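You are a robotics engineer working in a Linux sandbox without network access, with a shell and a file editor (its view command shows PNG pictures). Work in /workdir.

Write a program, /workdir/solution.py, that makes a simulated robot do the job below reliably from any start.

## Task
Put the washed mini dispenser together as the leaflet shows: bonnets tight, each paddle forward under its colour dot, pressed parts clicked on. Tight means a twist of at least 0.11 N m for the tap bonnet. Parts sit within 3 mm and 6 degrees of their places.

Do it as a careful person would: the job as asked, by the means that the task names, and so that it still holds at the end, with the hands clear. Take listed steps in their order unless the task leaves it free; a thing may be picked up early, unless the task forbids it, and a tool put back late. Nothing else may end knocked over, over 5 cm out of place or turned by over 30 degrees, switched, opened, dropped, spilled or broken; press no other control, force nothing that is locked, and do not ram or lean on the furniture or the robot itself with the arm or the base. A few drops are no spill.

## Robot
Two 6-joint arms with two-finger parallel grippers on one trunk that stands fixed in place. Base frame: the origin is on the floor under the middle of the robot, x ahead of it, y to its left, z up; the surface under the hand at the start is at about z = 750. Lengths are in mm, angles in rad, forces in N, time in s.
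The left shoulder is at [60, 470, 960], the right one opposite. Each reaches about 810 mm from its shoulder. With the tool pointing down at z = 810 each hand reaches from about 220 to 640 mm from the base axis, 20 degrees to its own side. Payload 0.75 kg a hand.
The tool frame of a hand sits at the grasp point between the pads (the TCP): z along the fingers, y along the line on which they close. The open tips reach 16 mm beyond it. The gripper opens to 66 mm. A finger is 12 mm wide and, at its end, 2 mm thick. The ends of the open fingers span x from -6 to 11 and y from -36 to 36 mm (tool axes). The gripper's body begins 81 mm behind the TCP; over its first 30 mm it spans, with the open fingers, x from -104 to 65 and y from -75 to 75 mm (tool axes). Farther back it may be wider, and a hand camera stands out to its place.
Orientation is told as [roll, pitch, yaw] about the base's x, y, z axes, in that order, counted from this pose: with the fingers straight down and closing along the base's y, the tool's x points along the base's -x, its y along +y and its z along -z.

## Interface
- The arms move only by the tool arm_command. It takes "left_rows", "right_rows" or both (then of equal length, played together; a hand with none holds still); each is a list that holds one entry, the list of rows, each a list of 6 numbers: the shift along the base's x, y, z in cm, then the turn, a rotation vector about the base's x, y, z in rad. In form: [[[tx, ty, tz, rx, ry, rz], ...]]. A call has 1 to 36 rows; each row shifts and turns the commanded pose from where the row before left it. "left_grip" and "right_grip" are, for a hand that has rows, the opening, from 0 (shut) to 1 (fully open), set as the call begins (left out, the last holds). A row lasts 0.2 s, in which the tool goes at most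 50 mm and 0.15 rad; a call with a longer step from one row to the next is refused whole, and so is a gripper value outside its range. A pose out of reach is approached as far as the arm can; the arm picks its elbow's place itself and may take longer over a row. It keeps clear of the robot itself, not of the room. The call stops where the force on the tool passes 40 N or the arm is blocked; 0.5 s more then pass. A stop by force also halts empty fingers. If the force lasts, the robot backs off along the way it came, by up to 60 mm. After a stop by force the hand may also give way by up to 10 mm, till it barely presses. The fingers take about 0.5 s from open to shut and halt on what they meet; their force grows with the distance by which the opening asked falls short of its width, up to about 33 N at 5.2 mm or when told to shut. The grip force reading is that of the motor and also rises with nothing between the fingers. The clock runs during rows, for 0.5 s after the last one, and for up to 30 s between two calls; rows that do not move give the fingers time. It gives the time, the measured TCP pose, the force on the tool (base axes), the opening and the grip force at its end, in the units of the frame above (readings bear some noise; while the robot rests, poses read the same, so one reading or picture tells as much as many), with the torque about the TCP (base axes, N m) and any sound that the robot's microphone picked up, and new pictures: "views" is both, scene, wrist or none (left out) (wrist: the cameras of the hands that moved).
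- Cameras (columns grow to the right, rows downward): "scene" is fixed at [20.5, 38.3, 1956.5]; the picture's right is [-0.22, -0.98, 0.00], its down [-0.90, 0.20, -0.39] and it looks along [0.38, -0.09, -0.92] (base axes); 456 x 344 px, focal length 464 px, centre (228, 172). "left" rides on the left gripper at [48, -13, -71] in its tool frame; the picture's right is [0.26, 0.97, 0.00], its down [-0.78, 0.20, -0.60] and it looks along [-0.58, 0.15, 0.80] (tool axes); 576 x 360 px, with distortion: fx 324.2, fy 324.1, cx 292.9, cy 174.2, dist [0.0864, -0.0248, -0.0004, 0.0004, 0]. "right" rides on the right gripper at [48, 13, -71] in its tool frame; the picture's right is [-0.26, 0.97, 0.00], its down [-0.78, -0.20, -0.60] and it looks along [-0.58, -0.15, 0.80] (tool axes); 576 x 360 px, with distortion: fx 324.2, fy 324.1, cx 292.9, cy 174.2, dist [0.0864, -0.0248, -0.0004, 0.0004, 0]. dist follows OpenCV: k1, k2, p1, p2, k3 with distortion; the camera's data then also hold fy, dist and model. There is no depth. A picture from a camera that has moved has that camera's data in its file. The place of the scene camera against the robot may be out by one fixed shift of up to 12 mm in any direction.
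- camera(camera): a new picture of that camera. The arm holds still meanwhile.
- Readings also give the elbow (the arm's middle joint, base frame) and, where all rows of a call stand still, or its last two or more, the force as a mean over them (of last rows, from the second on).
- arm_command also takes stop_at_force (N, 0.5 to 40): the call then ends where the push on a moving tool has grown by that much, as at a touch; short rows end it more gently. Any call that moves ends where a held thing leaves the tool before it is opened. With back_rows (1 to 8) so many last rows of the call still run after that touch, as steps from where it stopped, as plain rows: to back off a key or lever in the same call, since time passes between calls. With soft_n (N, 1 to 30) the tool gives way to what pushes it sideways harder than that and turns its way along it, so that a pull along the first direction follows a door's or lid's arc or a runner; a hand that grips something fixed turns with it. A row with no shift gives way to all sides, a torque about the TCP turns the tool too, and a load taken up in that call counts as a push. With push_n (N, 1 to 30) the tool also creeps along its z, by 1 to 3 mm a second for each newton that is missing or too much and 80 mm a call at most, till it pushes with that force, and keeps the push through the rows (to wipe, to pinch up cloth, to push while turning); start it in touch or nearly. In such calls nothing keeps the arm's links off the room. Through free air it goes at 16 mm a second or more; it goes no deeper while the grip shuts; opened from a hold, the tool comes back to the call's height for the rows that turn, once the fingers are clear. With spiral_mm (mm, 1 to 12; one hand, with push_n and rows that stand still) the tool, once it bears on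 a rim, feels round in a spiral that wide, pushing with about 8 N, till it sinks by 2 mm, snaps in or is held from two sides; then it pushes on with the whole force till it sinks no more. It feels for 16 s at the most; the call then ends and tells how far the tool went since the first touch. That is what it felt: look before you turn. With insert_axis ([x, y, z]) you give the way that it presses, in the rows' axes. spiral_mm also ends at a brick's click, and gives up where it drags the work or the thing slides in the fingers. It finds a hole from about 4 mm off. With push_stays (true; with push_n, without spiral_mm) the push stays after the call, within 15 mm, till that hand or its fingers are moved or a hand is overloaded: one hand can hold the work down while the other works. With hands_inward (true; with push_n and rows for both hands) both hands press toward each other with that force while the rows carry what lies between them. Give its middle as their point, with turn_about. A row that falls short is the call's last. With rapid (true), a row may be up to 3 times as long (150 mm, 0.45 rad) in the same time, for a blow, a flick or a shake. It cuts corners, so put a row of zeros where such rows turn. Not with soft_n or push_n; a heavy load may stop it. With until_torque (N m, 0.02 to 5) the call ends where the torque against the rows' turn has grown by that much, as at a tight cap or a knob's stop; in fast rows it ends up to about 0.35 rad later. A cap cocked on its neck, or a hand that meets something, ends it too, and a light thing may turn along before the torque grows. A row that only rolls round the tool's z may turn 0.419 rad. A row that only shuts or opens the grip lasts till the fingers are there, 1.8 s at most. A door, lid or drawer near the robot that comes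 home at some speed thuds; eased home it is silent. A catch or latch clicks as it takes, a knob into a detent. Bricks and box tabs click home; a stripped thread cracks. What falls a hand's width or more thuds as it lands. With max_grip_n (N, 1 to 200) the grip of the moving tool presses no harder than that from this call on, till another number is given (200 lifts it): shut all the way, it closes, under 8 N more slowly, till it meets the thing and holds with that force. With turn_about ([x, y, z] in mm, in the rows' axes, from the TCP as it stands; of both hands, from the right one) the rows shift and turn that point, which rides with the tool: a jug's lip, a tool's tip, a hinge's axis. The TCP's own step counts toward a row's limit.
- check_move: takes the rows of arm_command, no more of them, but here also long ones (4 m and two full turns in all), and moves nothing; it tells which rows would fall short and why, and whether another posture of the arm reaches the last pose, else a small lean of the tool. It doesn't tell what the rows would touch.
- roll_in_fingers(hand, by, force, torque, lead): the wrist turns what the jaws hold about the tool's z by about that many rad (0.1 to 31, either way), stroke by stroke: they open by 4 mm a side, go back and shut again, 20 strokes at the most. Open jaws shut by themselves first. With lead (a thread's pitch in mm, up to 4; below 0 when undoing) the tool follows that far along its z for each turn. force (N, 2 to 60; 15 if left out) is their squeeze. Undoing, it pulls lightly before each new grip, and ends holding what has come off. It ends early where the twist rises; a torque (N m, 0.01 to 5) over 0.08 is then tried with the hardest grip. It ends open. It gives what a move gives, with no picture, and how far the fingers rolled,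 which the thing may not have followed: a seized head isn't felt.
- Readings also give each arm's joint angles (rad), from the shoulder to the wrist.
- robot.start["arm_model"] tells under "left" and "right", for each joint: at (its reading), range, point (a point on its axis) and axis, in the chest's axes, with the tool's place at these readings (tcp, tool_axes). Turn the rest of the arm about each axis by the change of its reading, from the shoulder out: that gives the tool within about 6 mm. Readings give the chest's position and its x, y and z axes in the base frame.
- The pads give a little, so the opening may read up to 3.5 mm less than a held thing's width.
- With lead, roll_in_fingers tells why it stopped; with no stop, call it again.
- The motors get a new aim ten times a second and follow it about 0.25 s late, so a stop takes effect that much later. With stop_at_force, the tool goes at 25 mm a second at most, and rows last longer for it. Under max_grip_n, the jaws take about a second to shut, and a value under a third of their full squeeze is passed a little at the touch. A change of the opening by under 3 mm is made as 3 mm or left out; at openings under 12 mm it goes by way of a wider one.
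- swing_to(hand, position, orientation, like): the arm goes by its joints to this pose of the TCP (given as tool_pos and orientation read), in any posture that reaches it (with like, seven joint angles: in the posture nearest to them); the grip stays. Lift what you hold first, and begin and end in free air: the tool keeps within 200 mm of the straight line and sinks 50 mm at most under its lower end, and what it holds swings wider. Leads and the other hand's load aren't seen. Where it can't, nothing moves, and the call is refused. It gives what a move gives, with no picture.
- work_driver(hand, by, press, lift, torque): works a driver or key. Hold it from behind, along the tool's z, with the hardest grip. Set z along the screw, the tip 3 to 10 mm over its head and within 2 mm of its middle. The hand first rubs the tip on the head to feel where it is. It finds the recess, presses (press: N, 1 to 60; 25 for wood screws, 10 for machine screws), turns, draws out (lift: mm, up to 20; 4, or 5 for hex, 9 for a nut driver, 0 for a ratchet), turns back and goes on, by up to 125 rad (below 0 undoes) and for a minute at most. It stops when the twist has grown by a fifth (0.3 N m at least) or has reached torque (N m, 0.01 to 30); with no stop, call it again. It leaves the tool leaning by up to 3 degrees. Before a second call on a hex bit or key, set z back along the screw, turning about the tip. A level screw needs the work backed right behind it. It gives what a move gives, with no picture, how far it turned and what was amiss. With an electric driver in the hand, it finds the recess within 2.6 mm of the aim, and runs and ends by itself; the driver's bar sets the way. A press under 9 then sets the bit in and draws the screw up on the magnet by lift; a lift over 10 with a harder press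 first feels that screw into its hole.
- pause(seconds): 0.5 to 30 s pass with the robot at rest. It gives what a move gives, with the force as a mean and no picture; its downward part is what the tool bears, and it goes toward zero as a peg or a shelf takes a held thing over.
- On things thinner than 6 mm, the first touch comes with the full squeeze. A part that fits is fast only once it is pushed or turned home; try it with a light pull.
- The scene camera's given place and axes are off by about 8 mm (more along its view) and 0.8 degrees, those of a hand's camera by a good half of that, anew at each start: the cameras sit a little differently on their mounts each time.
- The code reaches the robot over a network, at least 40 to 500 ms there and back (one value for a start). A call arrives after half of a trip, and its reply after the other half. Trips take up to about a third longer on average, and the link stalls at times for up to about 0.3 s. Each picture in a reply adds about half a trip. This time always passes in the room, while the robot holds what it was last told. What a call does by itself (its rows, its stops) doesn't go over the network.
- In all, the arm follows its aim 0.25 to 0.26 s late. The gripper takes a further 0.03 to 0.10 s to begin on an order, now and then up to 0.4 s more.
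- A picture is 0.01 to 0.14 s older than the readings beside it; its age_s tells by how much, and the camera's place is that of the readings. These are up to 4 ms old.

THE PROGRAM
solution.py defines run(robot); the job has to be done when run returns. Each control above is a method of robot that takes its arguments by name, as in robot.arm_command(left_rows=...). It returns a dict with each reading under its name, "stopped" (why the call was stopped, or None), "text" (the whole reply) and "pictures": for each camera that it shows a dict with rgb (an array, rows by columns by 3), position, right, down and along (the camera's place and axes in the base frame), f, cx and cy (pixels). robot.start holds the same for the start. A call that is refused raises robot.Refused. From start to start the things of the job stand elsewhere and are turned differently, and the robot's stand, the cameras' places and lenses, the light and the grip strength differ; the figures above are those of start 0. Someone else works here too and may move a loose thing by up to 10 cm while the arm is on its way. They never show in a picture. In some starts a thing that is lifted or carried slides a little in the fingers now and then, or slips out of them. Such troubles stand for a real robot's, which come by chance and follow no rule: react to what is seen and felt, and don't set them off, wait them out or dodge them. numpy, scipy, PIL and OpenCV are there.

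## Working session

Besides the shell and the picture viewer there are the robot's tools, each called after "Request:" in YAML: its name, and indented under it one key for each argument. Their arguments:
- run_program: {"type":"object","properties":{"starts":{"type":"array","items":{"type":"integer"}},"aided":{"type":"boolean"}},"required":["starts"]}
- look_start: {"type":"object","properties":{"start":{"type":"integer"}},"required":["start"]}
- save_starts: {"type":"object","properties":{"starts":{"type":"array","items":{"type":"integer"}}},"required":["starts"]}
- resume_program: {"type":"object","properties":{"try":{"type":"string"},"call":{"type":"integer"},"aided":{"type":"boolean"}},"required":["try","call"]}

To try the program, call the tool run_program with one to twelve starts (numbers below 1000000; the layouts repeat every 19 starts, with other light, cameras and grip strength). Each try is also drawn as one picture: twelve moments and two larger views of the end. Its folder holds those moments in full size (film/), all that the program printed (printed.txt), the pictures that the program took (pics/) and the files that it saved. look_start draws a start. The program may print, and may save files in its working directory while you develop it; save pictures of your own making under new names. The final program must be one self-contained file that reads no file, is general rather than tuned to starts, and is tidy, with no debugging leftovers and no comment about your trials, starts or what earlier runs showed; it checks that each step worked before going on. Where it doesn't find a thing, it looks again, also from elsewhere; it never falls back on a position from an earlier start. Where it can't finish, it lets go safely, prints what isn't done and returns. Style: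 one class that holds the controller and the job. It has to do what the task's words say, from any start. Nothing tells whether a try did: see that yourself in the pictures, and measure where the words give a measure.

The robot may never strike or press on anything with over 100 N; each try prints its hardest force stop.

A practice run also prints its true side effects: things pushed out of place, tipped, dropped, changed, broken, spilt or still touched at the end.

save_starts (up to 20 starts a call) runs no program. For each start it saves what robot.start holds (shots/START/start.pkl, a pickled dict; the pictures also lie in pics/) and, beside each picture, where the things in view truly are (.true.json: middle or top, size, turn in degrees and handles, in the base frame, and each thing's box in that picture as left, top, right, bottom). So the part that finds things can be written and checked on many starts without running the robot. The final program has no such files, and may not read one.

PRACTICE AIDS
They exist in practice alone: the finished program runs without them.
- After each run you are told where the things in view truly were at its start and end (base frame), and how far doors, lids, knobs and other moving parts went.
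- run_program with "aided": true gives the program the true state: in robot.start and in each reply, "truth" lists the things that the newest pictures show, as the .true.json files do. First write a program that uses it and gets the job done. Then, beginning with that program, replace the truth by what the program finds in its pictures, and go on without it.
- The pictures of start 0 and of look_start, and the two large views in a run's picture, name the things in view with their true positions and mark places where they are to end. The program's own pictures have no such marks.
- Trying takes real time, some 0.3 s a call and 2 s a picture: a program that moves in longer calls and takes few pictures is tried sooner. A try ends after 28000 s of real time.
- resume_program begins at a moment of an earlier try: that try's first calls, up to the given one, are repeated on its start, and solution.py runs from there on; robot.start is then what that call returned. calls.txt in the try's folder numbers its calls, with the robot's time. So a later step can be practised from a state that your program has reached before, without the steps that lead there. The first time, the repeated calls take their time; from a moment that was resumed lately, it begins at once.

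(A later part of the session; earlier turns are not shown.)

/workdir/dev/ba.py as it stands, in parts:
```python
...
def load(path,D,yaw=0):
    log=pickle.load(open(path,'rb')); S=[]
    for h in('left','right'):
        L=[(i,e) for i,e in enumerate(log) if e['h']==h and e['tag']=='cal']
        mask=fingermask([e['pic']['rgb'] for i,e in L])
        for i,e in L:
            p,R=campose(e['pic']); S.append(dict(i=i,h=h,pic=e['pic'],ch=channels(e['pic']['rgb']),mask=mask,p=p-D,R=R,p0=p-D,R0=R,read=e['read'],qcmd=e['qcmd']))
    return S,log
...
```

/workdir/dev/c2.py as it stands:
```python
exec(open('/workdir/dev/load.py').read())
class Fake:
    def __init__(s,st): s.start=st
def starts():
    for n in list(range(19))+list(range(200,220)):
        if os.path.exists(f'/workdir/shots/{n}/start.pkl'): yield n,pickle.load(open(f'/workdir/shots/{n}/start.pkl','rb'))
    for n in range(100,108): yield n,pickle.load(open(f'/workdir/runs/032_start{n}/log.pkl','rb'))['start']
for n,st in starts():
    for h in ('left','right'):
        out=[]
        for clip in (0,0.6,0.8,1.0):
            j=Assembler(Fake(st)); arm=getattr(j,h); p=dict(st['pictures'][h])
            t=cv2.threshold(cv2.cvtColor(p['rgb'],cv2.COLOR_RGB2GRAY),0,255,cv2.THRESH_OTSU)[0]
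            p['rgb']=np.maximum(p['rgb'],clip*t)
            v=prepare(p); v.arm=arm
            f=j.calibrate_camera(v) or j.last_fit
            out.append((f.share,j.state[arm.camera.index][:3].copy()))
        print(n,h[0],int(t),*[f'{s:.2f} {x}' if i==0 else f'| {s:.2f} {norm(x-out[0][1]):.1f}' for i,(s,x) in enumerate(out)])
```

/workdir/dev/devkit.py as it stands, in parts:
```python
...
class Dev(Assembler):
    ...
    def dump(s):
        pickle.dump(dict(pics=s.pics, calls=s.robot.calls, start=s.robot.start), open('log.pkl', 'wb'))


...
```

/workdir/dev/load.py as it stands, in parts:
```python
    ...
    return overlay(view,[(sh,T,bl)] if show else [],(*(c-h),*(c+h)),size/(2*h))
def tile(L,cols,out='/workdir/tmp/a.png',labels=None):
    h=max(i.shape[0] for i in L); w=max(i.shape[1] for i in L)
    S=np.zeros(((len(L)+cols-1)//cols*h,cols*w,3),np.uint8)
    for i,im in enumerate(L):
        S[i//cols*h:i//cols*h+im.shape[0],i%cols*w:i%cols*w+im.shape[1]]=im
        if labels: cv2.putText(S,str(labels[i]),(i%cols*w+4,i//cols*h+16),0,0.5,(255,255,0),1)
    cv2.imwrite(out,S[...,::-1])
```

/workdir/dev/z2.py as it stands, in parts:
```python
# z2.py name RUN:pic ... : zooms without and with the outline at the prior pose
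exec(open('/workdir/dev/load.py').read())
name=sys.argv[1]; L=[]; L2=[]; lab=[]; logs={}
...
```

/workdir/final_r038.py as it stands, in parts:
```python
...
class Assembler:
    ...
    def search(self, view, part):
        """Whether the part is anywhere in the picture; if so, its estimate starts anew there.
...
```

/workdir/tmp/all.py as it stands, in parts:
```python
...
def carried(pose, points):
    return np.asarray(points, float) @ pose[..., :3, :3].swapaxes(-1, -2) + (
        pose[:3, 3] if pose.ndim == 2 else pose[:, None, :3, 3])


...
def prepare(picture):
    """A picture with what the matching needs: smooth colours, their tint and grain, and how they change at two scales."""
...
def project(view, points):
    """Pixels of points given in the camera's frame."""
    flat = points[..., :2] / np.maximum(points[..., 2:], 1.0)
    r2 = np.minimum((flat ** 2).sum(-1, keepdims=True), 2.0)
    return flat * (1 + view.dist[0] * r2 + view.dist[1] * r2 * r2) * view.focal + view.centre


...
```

Request:
run_program:
  starts: [400,401,402,403,404,405,406,407,408,409,410,411]
  aided: true

```text
start 400: the program ran to its end; ended at 451 s after 227 calls; force stops 0; side effects: none; picture: runs/040_start400/film.png
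truly, at the start (base frame, mm): mini dispenser middle [564.0, -151.0, 870.0], turned -86.0 degrees; bottle collar middle [459.0, 107.0, 778.0], turned -89.0 degrees; tap plunger middle [406.0, -327.0, 780.0], turned -94.0 degrees; tap spring middle [403.0, -377.0, 763.0], turned -94.0 degrees; tap plunger middle [468.0, -331.0, 780.0], turned -94.0 degrees; tap spring middle [479.0, -364.0, 763.0], turned 99.0 degrees; drip pan middle [619.0, -453.0, 766.0], turned -94.0 degrees; drip grille middle [533.0, -447.0, 769.0], turned -94.0 degrees; tank baffle middle [600.0, 100.0, 771.0], turned -89.0 degrees; bottle spike middle [451.0, 242.0, 773.0], turned -89.0 degrees; air filter middle [561.0, 234.0, 764.0], turned -89.0 degrees; tap bonnet middle [400.0, -433.0, 767.0], turned -94.0 degrees; red paddle middle [428.0, -493.0, 764.0], turned -94.0 degrees; tap bonnet middle [462.0, -437.0, 767.0], turned -94.0 degrees; blue paddle middle [425.0, -553.0, 764.0], turned -94.0 degrees; parts tray middle [513.0, 153.0, 756.0], turned -89.0 degrees
truly, at the end (base frame, mm): mini dispenser middle [564.0, -151.0, 870.0], turned -86.0 degrees; bottle collar middle [415.0, -28.0, 780.0], turned -118.0 degrees; tap plunger middle [377.0, -261.0, 757.0], turned -107.0 degrees; tap spring middle [401.0, -376.0, 763.0], turned -88.0 degrees; tap plunger middle [441.0, -313.0, 764.0], turned -131.0 degrees; tap spring middle [510.0, -269.0, 759.0], turned 135.0 degrees; drip pan middle [622.0, -453.0, 766.0], turned -93.0 degrees; drip grille middle [468.0, -364.0, 773.0], turned -87.0 degrees; tank baffle middle [599.0, 100.0, 771.0], turned -88.0 degrees; bottle spike middle [391.0, 44.0, 765.0], turned -27.0 degrees; air filter middle [561.0, 234.0, 764.0], turned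 -88.0 degrees; tap bonnet middle [399.0, -432.0, 767.0], turned -94.0 degrees; red paddle middle [428.0, -494.0, 764.0], turned -96.0 degrees; tap bonnet middle [465.0, -475.0, 767.0], turned 11.0 degrees; blue paddle middle [425.0, -554.0, 764.0], turned -92.0 degrees; parts tray middle [513.0, 153.0, 756.0], turned -89.0 degrees
truly, parts that move: blue cold water paddle turns from 0 (shut) to 20 (open) degrees: -0 at the start, -0 to -0 on the way, -0 at the end; red hot water paddle turns from 0 (shut) to 20 (open) degrees: -0 at the start, -0 to -0 on the way, -0 at the end
calls 227 pics 61 real 693

start 401: the program ran to its end; ended at 490 s after 238 calls; force stops 0; side effects: none; picture: runs/040_start401/film.png
truly, at the start (base frame, mm): mini dispenser middle [471.0, 5.0, 870.0], turned -92.0 degrees; bottle collar middle [350.0, 260.0, 778.0], turned -90.0 degrees; tap plunger middle [313.0, -164.0, 780.0], turned -94.0 degrees; tap spring middle [309.0, -214.0, 763.0], turned -94.0 degrees; tap plunger middle [375.0, -169.0, 780.0], turned -94.0 degrees; tap spring middle [371.0, -219.0, 763.0], turned -94.0 degrees; drip pan middle [525.0, -291.0, 766.0], turned -94.0 degrees; drip grille middle [439.0, -285.0, 769.0], turned -94.0 degrees; tank baffle middle [579.0, 303.0, 770.0], turned 89.0 degrees; bottle spike middle [345.0, 395.0, 773.0], turned -90.0 degrees; air filter middle [386.0, 373.0, 764.0], turned -31.0 degrees; tap bonnet middle [306.0, -270.0, 767.0], turned -94.0 degrees; red paddle middle [334.0, -330.0, 764.0], turned -94.0 degrees; tap bonnet middle [367.0, -274.0, 767.0], turned -94.0 degrees; blue paddle middle [330.0, -390.0, 764.0], turned -94.0 degrees; parts tray middle [405.0, 305.0, 756.0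], turned -90.0 degrees
truly, at the end (base frame, mm): mini dispenser middle [471.0, 5.0, 870.0], turned -92.0 degrees; bottle collar middle [298.0, 45.0, 774.0], turned -104.0 degrees; tap plunger middle [311.0, -167.0, 780.0], turned -96.0 degrees; tap spring middle [309.0, -214.0, 763.0], turned -95.0 degrees; tap plunger middle [376.0, -168.0, 780.0], turned -95.0 degrees; tap spring middle [350.0, -191.0, 761.0], turned -105.0 degrees; drip pan middle [294.0, -75.0, 772.0], turned -34.0 degrees; drip grille middle [437.0, -286.0, 769.0], turned -94.0 degrees; tank baffle middle [582.0, 307.0, 770.0], turned 90.0 degrees; bottle spike middle [344.0, 396.0, 773.0], turned -90.0 degrees; air filter middle [384.0, 375.0, 764.0], turned -30.0 degrees; tap bonnet middle [305.0, -269.0, 767.0], turned -110.0 degrees; red paddle middle [332.0, -330.0, 764.0], turned -94.0 degrees; tap bonnet middle [365.0, -274.0, 767.0], turned -95.0 degrees; blue paddle middle [327.0, -391.0, 764.0], turned -93.0 degrees; parts tray middle [405.0, 305.0, 756.0], turned -90.0 degrees
truly, parts that move: blue cold water paddle turns from 0 (shut) to 20 (open) degrees: -0 at the start, -0 to -0 on the way, -0 at the end
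calls 238 pics 64 real 736

start 402: the program ran to its end; ended at 526 s after 240 calls; force stops 2, the hardest at 40 N; side effects: none; picture: runs/040_start402/film.png
truly, at the start (base frame, mm): mini dispenser middle [466.0, -3.0, 870.0], turned -94.0 degrees; bottle collar middle [350.0, 260.0, 778.0], turned -90.0 degrees; tap plunger middle [293.0, -173.0, 780.0], turned -90.0 degrees; tap spring middle [293.0, -223.0, 763.0], turned -90.0 degrees; tap plunger middle [355.0, -173.0, 780.0], turned -90.0 degrees; tap spring middle [355.0, -223.0, 763.0], turned -90.0 degrees; drip pan middle [513.0, -285.0, 766.0], turned -90.0 degrees; drip grille middle [427.0, -285.0, 769.0], turned -90.0 degrees; tank baffle middle [510.0, 465.0, 770.0], turned 167.0 degrees; bottle spike middle [345.0, 395.0, 773.0], turned -90.0 degrees; air filter middle [401.0, 386.0, 764.0], turned -128.0 degrees; tap bonnet middle [293.0, -279.0, 767.0], turned -90.0 degrees; red paddle middle [325.0, -337.0, 764.0], turned -90.0 degrees; tap bonnet middle [355.0, -279.0, 767.0], turned -90.0 degrees; blue paddle middle [325.0, -397.0, 764.0], turned -90.0 degrees; parts tray middle [405.0, -285.0, 756.0], turned -90.0 degrees
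truly, at the end (base frame, mm): mini dispenser middle [466.0, -3.0, 870.0], turned -94.0 degrees; bottle collar middle [351.0, 260.0, 778.0], turned -90.0 degrees; tap plunger middle [309.0, -90.0, 757.0], turned -177.0 degrees; tap plunger middle [357.0, -172.0, 780.0], turned -89.0 degrees; tap spring middle [345.0, -92.0, 757.0], turned 175.0 degrees; drip pan middle [527.0, -283.0, 766.0], turned -90.0 degrees; drip grille middle [428.0, -284.0, 769.0], turned -87.0 degrees; tank baffle middle [516.0, 471.0, 770.0], turned 164.0 degrees; bottle spike middle [376.0, 270.0, 775.0], turned -78.0 degrees; air filter middle [510.0, 183.0, 764.0], turned -96.0 degrees; tap bonnet middle [383.0, -226.0, 767.0], turned 165.0 degrees; red paddle middle [333.0, -337.0, 764.0], turned -92.0 degrees; tap bonnet middle [334.0, -187.0, 767.0], turned -89.0 degrees; blue paddle middle [329.0, -396.0, 764.0], turned -89.0 degrees; parts tray middle [405.0, 305.0, 756.0], turned -90.0 degrees; parts tray middle [409.0, -285.0, 756.0], turned -90.0 degrees
truly, parts that move: red hot water paddle turns from 0 (shut) to 20 (open) degrees: -0 at the start, -0 to -0 on the way, -0 at the end; blue cold water paddle turns from 0 (shut) to 20 (open) degrees: -0 at the start, -0 to -0 on the way, -0 at the end
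calls 240 pics 62 real 824

start 403: the program ran to its end; ended at 495 s after 234 calls; force stops 0; side effects: none; picture: runs/040_start403/film.png
truly, at the start (base frame, mm): mini dispenser middle [554.0, -144.0, 870.0], turned -89.0 degrees; bottle collar middle [451.0, 107.0, 778.0], turned -91.0 degrees; tap plunger middle [399.0, -314.0, 780.0], turned -88.0 degrees; tap spring middle [400.0, -364.0, 763.0], turned -88.0 degrees; tap plunger middle [461.0, -311.0, 780.0], turned -88.0 degrees; tap spring middle [462.0, -361.0, 763.0], turned -88.0 degrees; drip pan middle [622.0, -418.0, 766.0], turned -88.0 degrees; drip grille middle [536.0, -421.0, 769.0], turned -88.0 degrees; tank baffle middle [591.0, 96.0, 771.0], turned -91.0 degrees; bottle spike middle [447.0, 243.0, 773.0], turned -91.0 degrees; air filter middle [542.0, 219.0, 764.0], turned 162.0 degrees; tap bonnet middle [402.0, -420.0, 767.0], turned -88.0 degrees; red paddle middle [437.0, -476.0, 764.0], turned -88.0 degrees; tap bonnet middle [464.0, -417.0, 767.0], turned -88.0 degrees; blue paddle middle [439.0, -536.0, 764.0], turned -88.0 degrees; parts tray middle [515.0, -422.0, 756.0], turned -88.0 degrees
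truly, at the end (base frame, mm): mini dispenser middle [554.0, -144.0, 870.0], turned -89.0 degrees; bottle collar middle [451.0, 107.0, 778.0], turned -91.0 degrees; tap plunger middle [403.0, -254.0, 776.0], turned -88.0 degrees; tap spring middle [399.0, -366.0, 763.0], turned -90.0 degrees; tap plunger middle [487.0, -283.0, 765.0], turned -41.0 degrees; tap spring middle [462.0, -362.0, 763.0], turned -88.0 degrees; drip pan middle [515.0, -362.0, 780.0], turned -92.0 degrees; drip grille middle [536.0, -422.0, 769.0], turned -88.0 degrees; tank baffle middle [590.0, 97.0, 771.0], turned -91.0 degrees; bottle spike middle [471.0, 213.0, 773.0], turned -88.0 degrees; air filter middle [444.0, 88.0, 768.0], turned -165.0 degrees; tap bonnet middle [402.0, -420.0, 767.0], turned -89.0 degrees; red paddle middle [434.0, -477.0, 764.0], turned -87.0 degrees; tap bonnet middle [460.0, -417.0, 767.0], turned -84.0 degrees; blue paddle middle [439.0, -539.0, 764.0], turned -84.0 degrees; parts tray middle [506.0, 152.0, 756.0], turned -91.0 degrees
truly, parts that move: blue cold water paddle turns from 0 (shut) to 20 (open) degrees: -0 at the start, -0 to -0 on the way, -0 at the end; red hot water paddle turns from 0 (shut) to 20 (open) degrees: -0 at the start, -0 to -0 on the way, -0 at the end
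calls 234 pics 64 real 714

start 404: the program ran to its end; ended at 470 s after 239 calls; force stops 0; side effects: none; picture: runs/040_start404/film.png
truly, at the start (base frame, mm): mini dispenser middle [468.0, -156.0, 870.0], turned -84.0 degrees; bottle collar middle [350.0, 110.0, 778.0], turned -90.0 degrees; tap plunger middle [293.0, -323.0, 780.0], turned -90.0 degrees; tap spring middle [293.0, -373.0, 763.0], turned -90.0 degrees; tap plunger middle [355.0, -323.0, 780.0], turned -90.0 degrees; tap spring middle [355.0, -373.0, 763.0], turned -90.0 degrees; drip pan middle [513.0, -435.0, 766.0], turned -90.0 degrees; drip grille middle [427.0, -435.0, 769.0], turned -90.0 degrees; tank baffle middle [490.0, 100.0, 771.0], turned -90.0 degrees; bottle spike middle [345.0, 245.0, 773.0], turned -90.0 degrees; air filter middle [455.0, 235.0, 764.0], turned -90.0 degrees; tap bonnet middle [293.0, -429.0, 767.0], turned -90.0 degrees; red paddle middle [325.0, -487.0, 764.0], turned -90.0 degrees; tap bonnet middle [355.0, -429.0, 767.0], turned -90.0 degrees; blue paddle middle [325.0, -547.0, 764.0], turned -90.0 degrees; red hot water paddle middle [754.0, 301.0, 950.0], turned to -0.0 degrees (shut 0.0, open 20.0)
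truly, at the end (base frame, mm): mini dispenser middle [468.0, -156.0, 870.0], turned -84.0 degrees; bottle collar middle [291.0, -72.0, 774.0], turned -43.0 degrees; tap plunger middle [295.0, -323.0, 780.0], turned -90.0 degrees; tap spring middle [292.0, -374.0, 763.0], turned -90.0 degrees; tap plunger middle [417.0, -396.0, 792.0], turned -90.0 degrees; tap spring middle [395.0, -322.0, 763.0], turned -86.0 degrees; drip pan middle [515.0, -435.0, 766.0], turned -90.0 degrees; drip grille middle [426.0, -436.0, 769.0], turned -90.0 degrees; tank baffle middle [416.0, 45.0, 776.0], turned -125.0 degrees; bottle spike middle [345.0, 244.0, 773.0], turned -90.0 degrees; air filter middle [454.0, 212.0, 764.0], turned -91.0 degrees; tap bonnet middle [292.0, -430.0, 767.0], turned -90.0 degrees; red paddle middle [323.0, -487.0, 764.0], turned -91.0 degrees; tap bonnet middle [381.0, -268.0, 766.0], turned 98.0 degrees; blue paddle middle [340.0, -532.0, 764.0], turned -91.0 degrees; parts tray middle [405.0, 155.0, 756.0], turned -90.0 degrees
truly, parts that move: red hot water paddle turns from 0 (shut) to 20 (open) degrees: -0 at the start, -0 to -0 on the way, -0 at the end; blue cold water paddle turns from 0 (shut) to 20 (open) degrees: -0 at the start, -0 to -0 on the way, -0 at the end
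calls 239 pics 63 real 701

start 405: the program ran to its end; ended at 496 s after 226 calls; force stops 0; side effects: none; picture: runs/040_start405/film.png
truly, at the start (base frame, mm): mini dispenser middle [600.0, -40.0, 870.0], turned -90.0 degrees; bottle collar middle [500.0, 210.0, 778.0], turned -90.0 degrees; tap plunger middle [444.0, -228.0, 780.0], turned -87.0 degrees; tap spring middle [447.0, -278.0, 763.0], turned -87.0 degrees; tap plunger middle [506.0, -224.0, 780.0], turned -87.0 degrees; tap spring middle [557.0, -242.0, 763.0], turned 171.0 degrees; drip pan middle [670.0, -327.0, 766.0], turned -87.0 degrees; drip grille middle [584.0, -332.0, 769.0], turned -87.0 degrees; tank baffle middle [640.0, 200.0, 771.0], turned -90.0 degrees; bottle spike middle [495.0, 345.0, 773.0], turned -90.0 degrees; air filter middle [605.0, 335.0, 764.0], turned -90.0 degrees; tap bonnet middle [450.0, -334.0, 767.0], turned -87.0 degrees; red paddle middle [486.0, -390.0, 764.0], turned -87.0 degrees; tap bonnet middle [512.0, -330.0, 767.0], turned -87.0 degrees; blue paddle middle [489.0, -449.0, 764.0], turned -87.0 degrees
truly, at the end (base frame, mm): mini dispenser middle [600.0, -40.0, 870.0], turned -90.0 degrees; bottle collar middle [479.0, 123.0, 784.0], turned -84.0 degrees; tap plunger middle [445.0, -226.0, 780.0], turned -87.0 degrees; tap spring middle [463.0, -243.0, 763.0], turned -72.0 degrees; tap plunger middle [513.0, -273.0, 780.0], turned -89.0 degrees; tap spring middle [545.0, -202.0, 763.0], turned 175.0 degrees; drip pan middle [670.0, -327.0, 766.0], turned -87.0 degrees; drip grille middle [584.0, -332.0, 769.0], turned -87.0 degrees; tank baffle middle [463.0, 26.0, 772.0], turned -60.0 degrees; air filter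 middle [603.0, 335.0, 764.0], turned -90.0 degrees; tap bonnet middle [366.0, -221.0, 763.0], turned -73.0 degrees; red paddle middle [486.0, -390.0, 764.0], turned -86.0 degrees; tap bonnet middle [511.0, -329.0, 767.0], turned -87.0 degrees; blue paddle middle [447.0, -164.0, 760.0], turned 62.0 degrees; parts tray middle [555.0, 255.0, 756.0], turned -90.0 degrees; parts tray middle [562.0, -333.0, 756.0], turned -87.0 degrees
truly, parts that move: blue cold water paddle turns from 0 (shut) to 20 (open) degrees: -0 at the start, -0 to -0 on the way, -0 at the end; red hot water paddle turns from 0 (shut) to 20 (open) degrees: -0 at the start, -0 to -0 on the way, -0 at the end
calls 226 pics 60 real 710

start 406: the program ran to its end; ended at 523 s after 238 calls; force stops 0; side effects: none; picture: runs/040_start406/film.png
truly, at the start (base frame, mm): mini dispenser middle [459.0, -53.0, 870.0], turned -87.0 degrees; bottle collar middle [387.0, 209.0, 778.0], turned -86.0 degrees; tap plunger middle [306.0, -220.0, 780.0], turned -93.0 degrees; tap spring middle [303.0, -270.0, 763.0], turned -93.0 degrees; tap plunger middle [367.0, -223.0, 780.0], turned -93.0 degrees; tap spring middle [365.0, -273.0, 763.0], turned -93.0 degrees; drip pan middle [520.0, -342.0, 766.0], turned -93.0 degrees; drip grille middle [434.0, -338.0, 769.0], turned -93.0 degrees; tank baffle middle [527.0, 207.0, 771.0], turned -86.0 degrees; bottle spike middle [373.0, 343.0, 773.0], turned -86.0 degrees; air filter middle [446.0, 318.0, 764.0], turned 133.0 degrees; tap bonnet middle [301.0, -326.0, 767.0], turned -93.0 degrees; red paddle middle [330.0, -385.0, 764.0], turned -93.0 degrees; tap bonnet middle [363.0, -329.0, 767.0], turned -93.0 degrees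; blue paddle middle [327.0, -445.0, 764.0], turned -93.0 degrees; parts tray middle [439.0, 257.0, 756.0], turned -86.0 degrees
truly, at the end (base frame, mm): mini dispenser middle [459.0, -53.0, 870.0], turned -87.0 degrees; bottle collar middle [314.0, 142.0, 783.0], turned -170.0 degrees; tap plunger middle [262.0, -136.0, 776.0], turned -93.0 degrees; tap plunger middle [436.0, -207.0, 764.0], turned -39.0 degrees; drip pan middle [522.0, -341.0, 766.0], turned -93.0 degrees; drip grille middle [381.0, -288.0, 774.0], turned -94.0 degrees; tank baffle middle [526.0, 208.0, 771.0], turned -87.0 degrees; bottle spike middle [372.0, 343.0, 773.0], turned -87.0 degrees; air filter middle [566.0, 358.0, 764.0], turned 47.0 degrees; tap bonnet middle [300.0, -295.0, 767.0], turned -92.0 degrees; red paddle middle [328.0, -389.0, 764.0], turned -88.0 degrees; tap bonnet middle [348.0, -234.0, 767.0], turned -91.0 degrees; blue paddle middle [327.0, -446.0, 764.0], turned -91.0 degrees; parts tray middle [439.0, 257.0, 756.0], turned -86.0 degrees; parts tray middle [413.0, -337.0, 756.0], turned -93.0 degrees
truly, parts that move: blue cold water paddle turns from 0 (shut) to 20 (open) degrees: -0 at the start, -0 to -0 on the way, -0 at the end; red hot water paddle turns from 0 (shut) to 20 (open) degrees: -0 at the start, -0 to -0 on the way, -0 at the end
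calls 238 pics 61 real 763

start 407: the program ran to its end; ended at 547 s after 248 calls; force stops 0; side effects: none; picture: runs/040_start407/film.png
truly, at the start (base frame, mm): mini dispenser middle [551.0, 10.0, 870.0], turned -90.0 degrees; bottle collar middle [450.0, 260.0, 778.0], turned -90.0 degrees; tap plunger middle [393.0, -173.0, 780.0], turned -90.0 degrees; tap spring middle [393.0, -223.0, 763.0], turned -90.0 degrees; tap plunger middle [455.0, -173.0, 780.0], turned -90.0 degrees; tap spring middle [455.0, -223.0, 763.0], turned -90.0 degrees; drip pan middle [613.0, -285.0, 766.0], turned -90.0 degrees; drip grille middle [527.0, -285.0, 769.0], turned -90.0 degrees; tank baffle middle [622.0, 494.0, 767.0], turned 179.0 degrees; bottle spike middle [445.0, 395.0, 773.0], turned -90.0 degrees; air filter middle [555.0, 385.0, 764.0], turned -90.0 degrees; tap bonnet middle [393.0, -279.0, 767.0], turned -90.0 degrees; red paddle middle [425.0, -337.0, 764.0], turned -90.0 degrees; tap bonnet middle [455.0, -279.0, 767.0], turned -90.0 degrees; blue paddle middle [425.0, -397.0, 764.0], turned -90.0 degrees; parts tray middle [505.0, -285.0, 756.0], turned -90.0 degrees
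truly, at the end (base frame, mm): mini dispenser middle [551.0, 10.0, 870.0], turned -90.0 degrees; bottle collar middle [443.0, 238.0, 778.0], turned -89.0 degrees; tap plunger middle [362.0, -94.0, 757.0], turned -152.0 degrees; tap spring middle [468.0, -152.0, 763.0], turned -62.0 degrees; drip pan middle [462.0, -91.0, 781.0], turned -58.0 degrees; drip grille middle [336.0, -63.0, 757.0], turned -117.0 degrees; tank baffle middle [597.0, 465.0, 770.0], turned 149.0 degrees; air filter middle [550.0, 362.0, 764.0], turned -96.0 degrees; tap bonnet middle [314.0, -189.0, 767.0], turned 96.0 degrees; red paddle middle [424.0, -337.0, 764.0], turned -90.0 degrees; tap bonnet middle [437.0, -255.0, 771.0], turned -45.0 degrees; blue paddle middle [425.0, -398.0, 764.0], turned -88.0 degrees; parts tray middle [505.0, 305.0, 756.0], turned -90.0 degrees; parts tray middle [505.0, -285.0, 756.0], turned -90.0 degrees
truly, parts that move: blue cold water paddle turns from 0 (shut) to 20 (open) degrees: -0 at the start, -0 to -0 on the way, -0 at the end; red hot water paddle turns from 0 (shut) to 20 (open) degrees: -0 at the start, -0 to -0 on the way, -0 at the end
calls 248 pics 66 real 779

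start 408: the program ran to its end; ended at 490 s after 234 calls; force stops 0; side effects: none; picture: runs/040_start408/film.png
truly, at the start (base frame, mm): mini dispenser middle [464.0, -97.0, 870.0], turned -91.0 degrees; bottle collar middle [349.0, 159.0, 778.0], turned -89.0 degrees; tap plunger middle [301.0, -265.0, 780.0], turned -88.0 degrees; tap plunger middle [363.0, -262.0, 780.0], turned -88.0 degrees; tap spring middle [365.0, -312.0, 763.0], turned -88.0 degrees; drip pan middle [525.0, -368.0, 766.0], turned -88.0 degrees; drip grille middle [439.0, -371.0, 769.0], turned -88.0 degrees; tank baffle middle [535.0, 309.0, 771.0], turned -58.0 degrees; air filter middle [444.0, 279.0, 764.0], turned -177.0 degrees; tap bonnet middle [305.0, -371.0, 767.0], turned -88.0 degrees; red paddle middle [339.0, -427.0, 764.0], turned -88.0 degrees; tap bonnet middle [367.0, -368.0, 767.0], turned -88.0 degrees; blue paddle middle [342.0, -487.0, 764.0], turned -88.0 degrees; parts tray middle [417.0, -372.0, 756.0], turned -88.0 degrees; red hot water paddle middle [754.0, 351.0, 950.0], turned to -0.0 degrees (shut 0.0, open 20.0)
truly, at the end (base frame, mm): mini dispenser middle [464.0, -97.0, 870.0], turned -91.0 degrees; bottle collar middle [340.0, 167.0, 778.0], turned -84.0 degrees; tap plunger middle [288.0, -221.0, 776.0], turned -87.0 degrees; tap spring middle [270.0, -113.0, 759.0], turned 127.0 degrees; tap plunger middle [363.0, -264.0, 780.0], turned -86.0 degrees; drip pan middle [526.0, -368.0, 766.0], turned -87.0 degrees; drip grille middle [426.0, -375.0, 769.0], turned -87.0 degrees; tank baffle middle [417.0, 106.0, 792.0], turned -96.0 degrees; bottle spike middle [340.0, 295.0, 773.0], turned -89.0 degrees; air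 filter middle [443.0, 281.0, 764.0], turned -177.0 degrees; tap bonnet middle [286.0, -361.0, 771.0], turned -8.0 degrees; red paddle middle [336.0, -428.0, 764.0], turned -88.0 degrees; tap bonnet middle [366.0, -372.0, 767.0], turned -82.0 degrees; blue paddle middle [397.0, -371.0, 773.0], turned 143.0 degrees; parts tray middle [403.0, 206.0, 756.0], turned -89.0 degrees; parts tray middle [417.0, -372.0, 756.0], turned -88.0 degrees
truly, parts that move: red hot water paddle turns from 0 (shut) to 20 (open) degrees: -0 at the start, -0 to -0 on the way, -0 at the end; blue cold water paddle turns from 0 (shut) to 20 (open) degrees: -0 at the start, -0 to -0 on the way, -0 at the end
calls 234 pics 62 real 740

start 409: the program ran to its end; ended at 489 s after 243 calls; force stops 0; side effects: none; picture: runs/040_start409/film.png
truly, at the start (base frame, mm): mini dispenser middle [459.0, 1.0, 870.0], turned -86.0 degrees; bottle collar middle [350.0, 260.0, 778.0], turned -90.0 degrees; tap plunger middle [291.0, -174.0, 780.0], turned -89.0 degrees; tap spring middle [292.0, -224.0, 763.0], turned -89.0 degrees; tap plunger middle [353.0, -173.0, 780.0], turned -89.0 degrees; tap spring middle [354.0, -223.0, 763.0], turned -89.0 degrees; drip pan middle [514.0, -281.0, 766.0], turned -89.0 degrees; drip grille middle [428.0, -283.0, 769.0], turned -89.0 degrees; tank baffle middle [490.0, 250.0, 771.0], turned -90.0 degrees; bottle spike middle [345.0, 395.0, 773.0], turned -90.0 degrees; air filter middle [443.0, 373.0, 764.0], turned -26.0 degrees; tap bonnet middle [293.0, -280.0, 767.0], turned -89.0 degrees; red paddle middle [327.0, -338.0, 764.0], turned -89.0 degrees; tap bonnet middle [355.0, -279.0, 767.0], turned -89.0 degrees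; blue paddle middle [328.0, -398.0, 764.0], turned -89.0 degrees; parts tray middle [406.0, -284.0, 756.0], turned -89.0 degrees
truly, at the end (base frame, mm): mini dispenser middle [459.0, 1.0, 870.0], turned -86.0 degrees; bottle collar middle [377.0, 274.0, 778.0], turned -89.0 degrees; tap plunger middle [381.0, -215.0, 761.0], turned 39.0 degrees; drip pan middle [314.0, -162.0, 780.0], turned -136.0 degrees; drip grille middle [432.0, -285.0, 769.0], turned -83.0 degrees; tank baffle middle [488.0, 252.0, 771.0], turned -90.0 degrees; bottle spike middle [347.0, 396.0, 773.0], turned -90.0 degrees; air filter middle [446.0, 175.0, 764.0], turned -49.0 degrees; tap bonnet middle [333.0, -210.0, 767.0], turned -49.0 degrees; red paddle middle [327.0, -338.0, 764.0], turned -88.0 degrees; tap bonnet middle [356.0, -280.0, 767.0], turned -88.0 degrees; blue paddle middle [382.0, -317.0, 764.0], turned -89.0 degrees; parts tray middle [405.0, 305.0, 756.0], turned -90.0 degrees; parts tray middle [406.0, -284.0, 756.0], turned -89.0 degrees; dispenser plug middle [670.0, -625.0, 930.0], turned 180.0 degrees; blue cold water paddle middle [750.0, 348.0, 950.0], turned to -0.0 degrees (shut 0.0, open 20.0)
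truly, parts that move: blue cold water paddle turns from 0 (shut) to 20 (open) degrees: -0 at the start, -0 to -0 on the way, -0 at the end
calls 243 pics 67 real 725

start 410: the program ran to its end; ended at 538 s after 225 calls; force stops 0; side effects: none; picture: runs/040_start410/film.png
truly, at the start (base frame, mm): mini dispenser middle [450.0, -90.0, 870.0], turned -90.0 degrees; bottle collar middle [348.0, 163.0, 778.0], turned -90.0 degrees; drip pan middle [523.0, -380.0, 766.0], turned -92.0 degrees; drip grille middle [437.0, -377.0, 769.0], turned -92.0 degrees; tank baffle middle [526.0, 277.0, 771.0], turned 0.0 degrees; bottle spike middle [342.0, 298.0, 773.0], turned -90.0 degrees; air filter middle [452.0, 289.0, 764.0], turned -90.0 degrees; tap bonnet middle [303.0, -367.0, 767.0], turned -92.0 degrees; red paddle middle [334.0, -426.0, 764.0], turned -92.0 degrees; tap bonnet middle [365.0, -368.0, 767.0], turned -92.0 degrees; blue paddle middle [332.0, -485.0, 764.0], turned -92.0 degrees; parts tray middle [415.0, -376.0, 756.0], turned -92.0 degrees; red hot water paddle middle [754.0, 351.0, 950.0], turned to -0.0 degrees (shut 0.0, open 20.0); parts tray middle [403.0, 209.0, 756.0], turned -90.0 degrees; leaflet middle [750.0, -413.0, 883.0], turned -86.0 degrees; blue cold water paddle middle [750.0, 248.0, 950.0], turned to -0.0 degrees (shut 0.0, open 20.0)
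truly, at the end (base frame, mm): mini dispenser middle [450.0, -90.0, 870.0], turned -90.0 degrees; bottle collar middle [341.0, 146.0, 778.0], turned -96.0 degrees; tap plunger middle [306.0, -260.0, 780.0], turned -93.0 degrees; tap spring middle [303.0, -311.0, 763.0], turned -93.0 degrees; tap plunger middle [369.0, -262.0, 780.0], turned -93.0 degrees; drip pan middle [522.0, -379.0, 766.0], turned -92.0 degrees; drip grille middle [436.0, -376.0, 769.0], turned -92.0 degrees; tank baffle middle [326.0, 41.0, 773.0], turned -64.0 degrees; tap bonnet middle [334.0, -296.0, 767.0], turned -48.0 degrees; red paddle middle [361.0, -448.0, 764.0], turned -94.0 degrees; tap bonnet middle [363.0, -370.0, 767.0], turned -92.0 degrees; blue paddle middle [391.0, -298.0, 772.0], turned -51.0 degrees; parts tray middle [403.0, 209.0, 756.0], turned -90.0 degrees; parts tray middle [415.0, -376.0, 756.0], turned -92.0 degrees
truly, parts that move: red hot water paddle turns from 0 (shut) to 20 (open) degrees: -0 at the start, -0 to -0 on the way, -0 at the end; blue cold water paddle turns from 0 (shut) to 20 (open) degrees: -0 at the start, -0 to -0 on the way, -0 at the end
calls 225 pics 60 real 774

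start 411: the program ran to its end; ended at 541 s after 233 calls; force stops 0; side effects: none; picture: runs/040_start411/film.png
truly, at the start (base frame, mm): mini dispenser middle [557.0, -5.0, 870.0], turned -87.0 degrees; bottle collar middle [450.0, 260.0, 778.0], turned -90.0 degrees; tap plunger middle [393.0, -173.0, 780.0], turned -90.0 degrees; tap spring middle [393.0, -223.0, 763.0], turned -90.0 degrees; tap plunger middle [455.0, -173.0, 780.0], turned -90.0 degrees; tap spring middle [455.0, -223.0, 763.0], turned -90.0 degrees; drip pan middle [613.0, -285.0, 766.0], turned -90.0 degrees; drip grille middle [527.0, -285.0, 769.0], turned -90.0 degrees; tank baffle middle [667.0, 331.0, 770.0], turned 59.0 degrees; bottle spike middle [445.0, 395.0, 773.0], turned -90.0 degrees; air filter middle [555.0, 385.0, 764.0], turned -90.0 degrees; tap bonnet middle [393.0, -279.0, 767.0], turned -90.0 degrees; red paddle middle [425.0, -337.0, 764.0], turned -90.0 degrees; tap bonnet middle [455.0, -279.0, 767.0], turned -90.0 degrees; blue paddle middle [425.0, -397.0, 764.0], turned -90.0 degrees; parts tray middle [505.0, -285.0, 756.0], turned -90.0 degrees
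truly, at the end (base frame, mm): mini dispenser middle [557.0, -5.0, 870.0], turned -87.0 degrees; bottle collar middle [440.0, 245.0, 778.0], turned -86.0 degrees; tap plunger middle [396.0, -171.0, 780.0], turned -89.0 degrees; tap spring middle [462.0, -244.0, 761.0], turned -23.0 degrees; tap plunger middle [430.0, -176.0, 761.0], turned 11.0 degrees; tap spring middle [462.0, -212.0, 763.0], turned -93.0 degrees; drip pan middle [627.0, -284.0, 766.0], turned -90.0 degrees; drip grille middle [529.0, -286.0, 769.0], turned -90.0 degrees; tank baffle middle [680.0, 333.0, 770.0], turned 77.0 degrees; bottle spike middle [425.0, 324.0, 773.0], turned -93.0 degrees; tap bonnet middle [398.0, -276.0, 767.0], turned -90.0 degrees; red paddle middle [428.0, -338.0, 764.0], turned -87.0 degrees; tap bonnet middle [525.0, -169.0, 767.0], turned -119.0 degrees; blue paddle middle [428.0, -400.0, 764.0], turned -81.0 degrees; parts tray middle [505.0, 305.0, 756.0], turned -90.0 degrees; parts tray middle [509.0, -285.0, 756.0], turned -90.0 degrees
truly, parts that move: blue cold water paddle turns from 0 (shut) to 20 (open) degrees: -0 at the start, -0 to -0 on the way, -0 at the end; red hot water paddle turns from 0 (shut) to 20 (open) degrees: -0 at the start, -0 to -0 on the way, -0 at the end
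calls 233 pics 61 real 766
```

```bash
cd /workdir; cp final_r038.py solution.py; cat > dev/fell.py <<'E'
import sys,re,glob,collections
out=collections.defaultdict(list)
for f in sorted(glob.glob(f'/workdir/runs/{sys.argv[1]}_*/dev.txt')):
    L=open(f).read().split('\n'); z=None
    for i,l in enumerate(L):
        m=re.search(r'DROP (.*) at \[\s*(\S+)\s+(\S+)\s+([\d.]+)',l)
        if m: z=float(m[4])-754
        m=re.search(r'FELL (.*) hint \[\s*(\S+)\s+(\S+)\s+\S+\s*\] ?(?:<\[(\S+), (\S+), (\S+)\] yaw (\S+) tilt (\S+) z \[(\S+), (\S+)\])?',l)
        if m:
            found=any('FOUND' in x for x in L[i+1:i+3])
            if m[4]: d=((float(m[2])-float(m[4]))**2+(float(m[3])-float(m[5]))**2)**.5
            out[m[1].split()[-1]].append((z,f"{f[-11:-8]} h{z:.0f}"+(f" d{d:.0f} t{float(m[8]):.0f} z{float(m[9])-750:.0f}" if m[4] else ' ?')+('+' if found else '')))
for k,v in out.items(): print(k,':',' | '.join(x for _,x in sorted(v)),'\n')
E
python3 dev/fell.py 040
```

```text
plunger : 400 h27 d8 t0 z4+ | 407 h29 d7 t0 z4+ | 410 h29 d3 t0 z4+ | 405 h30 d8 t0 z4+ | 401 h31 d2 t0 z4+ | 410 h32 d3 t0 z4+ | 408 h32 d6 t0 z4+ | 411 h32 d4 t0 z4+ | 404 h33 d11 t0 z4+ | 401 h34 d4 t0 z4+ | 409 h35 d4 t0 z4+ | 402 h35 d4 t0 z4+ | 408 h85 d48 t0 z0+ | 406 h99 d30 t0 z0+ | 409 h99 d35 t0 z4+ | 404 h107 d33 t0 z16 | 402 h109 d36 t99 z-9 | 411 h126 d62 t99 z-4 | 403 h138 d24 t85 z0 | 400 h147 d34 t99 z-8 | 403 h148 d35 t0 z0+ | 406 h149 d40 t86 z0 | 405 h191 d35 t0 z4+ | 407 h245 d58 t0 z4 

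spring : 401 h29 d4 t0 z4+ | 404 h32 d11 t0 z4+ | 409 h34 d6 t0 z4+ | 403 h34 d5 t0 z4+ | 403 h34 d5 t0 z4+ | 400 h35 d9 t0 z4+ | 402 h36 d5 t0 z4+ | 410 h36 d2 t0 z4+ | 407 h51 d14 t0 z0+ | 411 h64 d28 t0 z4+ | 405 h78 d19 t0 z4+ | 401 h81 d51 t0 z4+ | 407 h113 d24 t0 z4+ | 408 h134 d51 t180 z0+ | 406 h143 d97 t0 z4 | 408 h144 d6 t0 z4+ | 411 h146 d133 t0 z4 | 409 h165 d33 t0 z4+ | 410 h173 d45 t0 z4 | 405 h189 d22 t0 z4+ | 404 h195 d34 t0 z4+ | 400 h210 d29 t0 z0+ | 406 h229 d6 t0 z150 | 402 h229 d36 t90 z-1+ 

spike : 408 h31 d4 t0 z4+ | 401 h32 d4 t0 z4+ | 410 h32 d6 t0 z4+ | 409 h32 d3 t0 z4+ | 406 h33 d8 t0 z4+ | 404 h33 d15 t0 z4+ | 407 h34 d4 t0 z4+ | 405 h76 d52 t110 z-7 | 411 h80 d24 t25 z4 | 403 h80 d43 t0 z4+ | 400 h83 d41 t110 z-6 | 402 h119 d50 t79 z2 

filter : 401 h28 d6 t0 z4+ | 400 h31 d11 t0 z4+ | 405 h33 d6 t0 z4+ | 408 h35 d5 t0 z4+ | 407 h57 d53 t0 z4+ | 403 h66 d88 t180 z8 | 404 h71 d57 t0 z4+ | 411 h126 d50 t0 z4 | 410 h134 d27 t180 z0 | 409 h143 d21 t0 z4+ | 406 h144 d19 t0 z52 | 402 h146 d99 t90 z3 

bonnet : 408 h30 d6 t0 z4+ | 400 h31 d9 t0 z4+ | 404 h32 d11 t0 z4+ | 403 h33 d6 t0 z4+ | 409 h34 d3 t0 z4+ | 411 h34 d4 t0 z4+ | 410 h35 d1 t0 z4+ | 403 h36 d5 t0 z4+ | 405 h49 d25 t0 z4+ | 405 h51 d21 t0 z0+ | 401 h52 d29 t0 z4+ | 401 h57 d42 t0 z4+ | 407 h62 d90 t90 z-7 | 408 h71 d56 t0 z4 | 407 h82 d64 t90 z-2 | 410 h87 d22 t0 z4+ | 409 h94 d30 t0 z4+ | 402 h98 d27 t0 z4+ | 406 h109 d37 t0 z4+ | 402 h158 d16 t0 z4+ | 406 h162 d24 t0 z4+ | 400 h166 d175 t0 z4 | 411 h191 d22 t0 z4+ | 404 h217 d79 t90 z-7 

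paddle : 400 h32 d18 t0 z4+ | 407 h33 d13 t0 z4+ | 401 h33 d21 t0 z4+ | 411 h33 d25 t0 z4+ | 403 h34 d17 t0 z4+ | 408 h34 d16 t0 z4+ | 405 h34 d13 t0 z4+ | 402 h34 d22 t0 z4+ | 403 h35 d16 t0 z4+ | 406 h35 d18 t0 z4+ | 404 h36 d28 t0 z4+ | 407 h58 d11 t0 z4+ | 411 h59 d24 t0 z4+ | 409 h60 d23 t0 z4+ | 404 h67 d60 t0 z4+ | 406 h67 d60 t0 z4+ | 401 h70 d19 t0 z4+ | 402 h71 d16 t0 z4+ | 409 h106 d67 t16 z3 | 408 h118 d53 t15 z15 | 410 h163 d52 t2 z16 | 405 h240 d89 t0 z0 

grille : 408 h37 d8 t0 z12+ | 411 h43 d6 t0 z12+ | 410 h43 d2 t0 z12+ | 409 h43 d5 t0 z12+ | 403 h44 d7 t0 z12+ | 401 h45 d3 t0 z12+ | 406 h55 d39 t35 z4 | 407 h61 d52 t10 z0 | 404 h68 d11 t0 z12+ | 402 h86 d5 t0 z12+ | 405 h86 d34 t0 z12+ | 400 h89 d6 t10 z4+ 

baffle : 401 h26 d10 t3 z-1+ | 400 h26 d11 t0 z4+ | 402 h30 d5 t3 z-1+ | 406 h32 d6 t0 z4+ | 411 h32 d12 t3 z-1+ | 409 h33 d7 t0 z4 | 403 h33 d9 t0 z4+ | 405 h61 d56 t6 z-2+ | 404 h102 d36 t47 z-20 | 410 h114 d28 t8 z-2+ | 408 h161 d49 t0 z52 | 407 h208 d62 t4 z-1+ 

collar : 409 h30 d4 t0 z4+ | 410 h44 d45 t0 z4+ | 411 h46 d35 t0 z4+ | 405 h46 d44 t14 z-9 | 407 h46 d56 t0 z4+ | 400 h48 d30 t12 z-16+ | 404 h56 d7 t0 z0+ | 406 h77 d34 t11 z-7 | 401 h152 d68 t0 z0+ | 408 h161 d10 t0 z4+ 

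pan : 403 h71 d119 t9 z6 | 409 h88 d233 t19 z5 | 407 h160 d243 t4 z14 | 401 h269 d320 t9 z0 
```

```bash
cd /workdir; cat dev/g7.py; grep -n "def restore" -A16 dev/g6.py | head -30; cat > dev/fcase.py <<'E'
# collects the pictures of fallen parts -> tmp/fallen.pkl
import pickle,glob,re,sys,numpy as np
cases=[]
for f in sorted(glob.glob(f'/workdir/runs/{sys.argv[1]}_*/dev.txt')):
    log=pickle.load(open(f.replace('dev.txt','log.pkl'),'rb')); L=open(f).read().split('\n')
    for i,l in enumerate(L):
        m=re.search(r'^\[(\d+) .*FELL (.*) hint \[\s*(\S+)\s+(\S+)\s+\S+\s*\] ?(?:<\[(\S+), (\S+), (\S+)\] yaw (\S+) tilt (\S+) z \[(\S+), (\S+)\])?',l)
        if m and m[5]:
            p=[p for p in log['pics'] if p['n']==int(m[1])-1 and p['tag'].startswith('fallen')]
            if p: cases.append(dict(run=f[-11:-8],name=m[2],hint=np.array([float(m[3]),float(m[4]),754]),centre=np.array([float(m[k]) for k in (5,6,7)]),tilt=float(m[9]),foot=float(m[10]),p=p[0],found=any('FOUND' in x for x in L[i+1:i+3])))
    for c in cases:
        if c['run']==f[-11:-8]:
            c['start']=log['start']; c['cal']=[q for q in log['pics'] if q['h']==c['p']['h'] and any(n=='dispenser' and ok for n,ok,_ in q['fits'])][1]['pic']['rgb']
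pickle.dump(cases,open('/workdir/tmp/fallen.pkl','wb')); print(len(cases))
E
python3 dev/fcase.py 040; cat > dev/fsheet.py <<'E'
exec(open('/workdir/dev/load.py').read())
cases=pickle.load(open('/workdir/tmp/fallen.pkl','rb')); ims=[]
for k,c in enumerate(cases):
    if c['found'] and c['tilt']<15: continue
    v=prepare(c['p']['pic']); u=project(v,carried(inv(c['p']['cam']),c['centre'])); r=110 if c['name'] in('pan','grille','baffle','collar') else 55
    im=cv2.getRectSubPix(np.uint8(255*np.clip(v.rgb/np.percentile(v.rgb,99.7),0,1)**.85),(2*r,2*r),(float(u[0]),float(u[1])))
    if not (0<u[0]<576 and 0<u[1]<360): im=im//4
    im=cv2.resize(im[::-1,::-1,::-1],(200,200),interpolation=cv2.INTER_CUBIC); cv2.putText(im,f"{k} {c['name'][:6]} t{c['tilt']:.0f}",(3,14),0,.5,(0,255,255),1); ims.append(im)
while len(ims)%8: ims.append(ims[0]*0)
cv2.imwrite('/workdir/tmp/a.png',np.vstack([np.hstack(ims[i:i+8]) for i in range(0,len(ims),8)]))
E
python3 dev/fsheet.py
```

```text
# g7.py name RUN a:b : search for a lost part in logged pictures
exec(open('/workdir/dev/g6.py').read().split("if __name__")[0])
name,run=sys.argv[1:3]; a,b=map(int,sys.argv[3].split(':'))
log=pickle.load(open(f'/workdir/runs/{run}/log.pkl','rb')); st=log['start']
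for i in range(a,b):
    p=log['pics'][i]
    W=[q for q in log['pics'] if q['h']==p['h'] and q['tag']=='' and any(f[0]=='dispenser' for f in q['fits'])][1:4]
    vs=[prepare(q['pic']) for q in W]; white=np.mean([np.median(v.tint[v.smooth[..., 1] > np.median(v.smooth[..., 1])],axis=0) for v in vs],0)
    j,v=restore(st,p,[name]); j.put(j.surroundings,p['things'][1],doubts(.1,.1,.1,.1)); v.arm.white=white; part=[q for q in j.parts if q.name==name][0]; part.hint=np.zeros(3); t=time.time(); j.last_fit=None
    ok=j.search(v,part); tr=[u for u in p['truth'] or [] if name in u['name']]
    print(run,i,ok,f'{time.time()-t:.1f}s',*( [f'{j.last_fit.share:.2f}',j.last_fit.count,j.where(part)[:3,3],round(heading(j.where(part)[:2,0])/DEG)] if ok else [j.last_fit and round(j.last_fit.share,2)]),[(u['centre'],u['yaw']) for u in tr])
3:def restore(st,p,skip):
4-    j=Assembler(Fake(st)); arm=getattr(j,p['h']); arm.width=p['width']; arm.joints=p['joints']
5-    arm.anchor=p['tool']; arm.camera.anchor=inv(p['tool'])@p['cam']; j.state[:]=0; j.cover*=1e-4
6-    arm.index=arm.index[:6]
7-    for i,T in p['things'].items():
8-        if j.things[i].name not in skip: j.put(j.things[i],T,doubts(.5,.5,.1,.1))
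9-    j.put(j.surroundings,frame(p['things'][0][:3,3]),doubts(.1,.1,.1,.1))
10-    v=prepare(p['pic']); v.arm=arm; j.mask_fingers(v)
11-    bright = v.tint[v.smooth[..., 1] > np.median(v.smooth[..., 1])]
12-    return j,v
13-if __name__=='__main__':
14-  name=sys.argv[1]
15-  for run in sys.argv[2:]:
16-    log=pickle.load(open(f'/workdir/runs/{run}/log.pkl','rb')); st=log['start']
17-    P=[(i,p) for i,p in enumerate(log['pics']) if p['h']=='right' and p['tag']=='' and 1 in p['things']]
18-    W=[p for p in log['pics'] if p['h']=='right' and p['tag']=='' and 1 not in p['things']][2:]
19-    vs=[prepare(p['pic']) for p in W]; white=np.mean([np.median(v.tint[v.smooth[..., 1] > np.median(v.smooth[..., 1])],axis=0) for v in vs],0)
156
```

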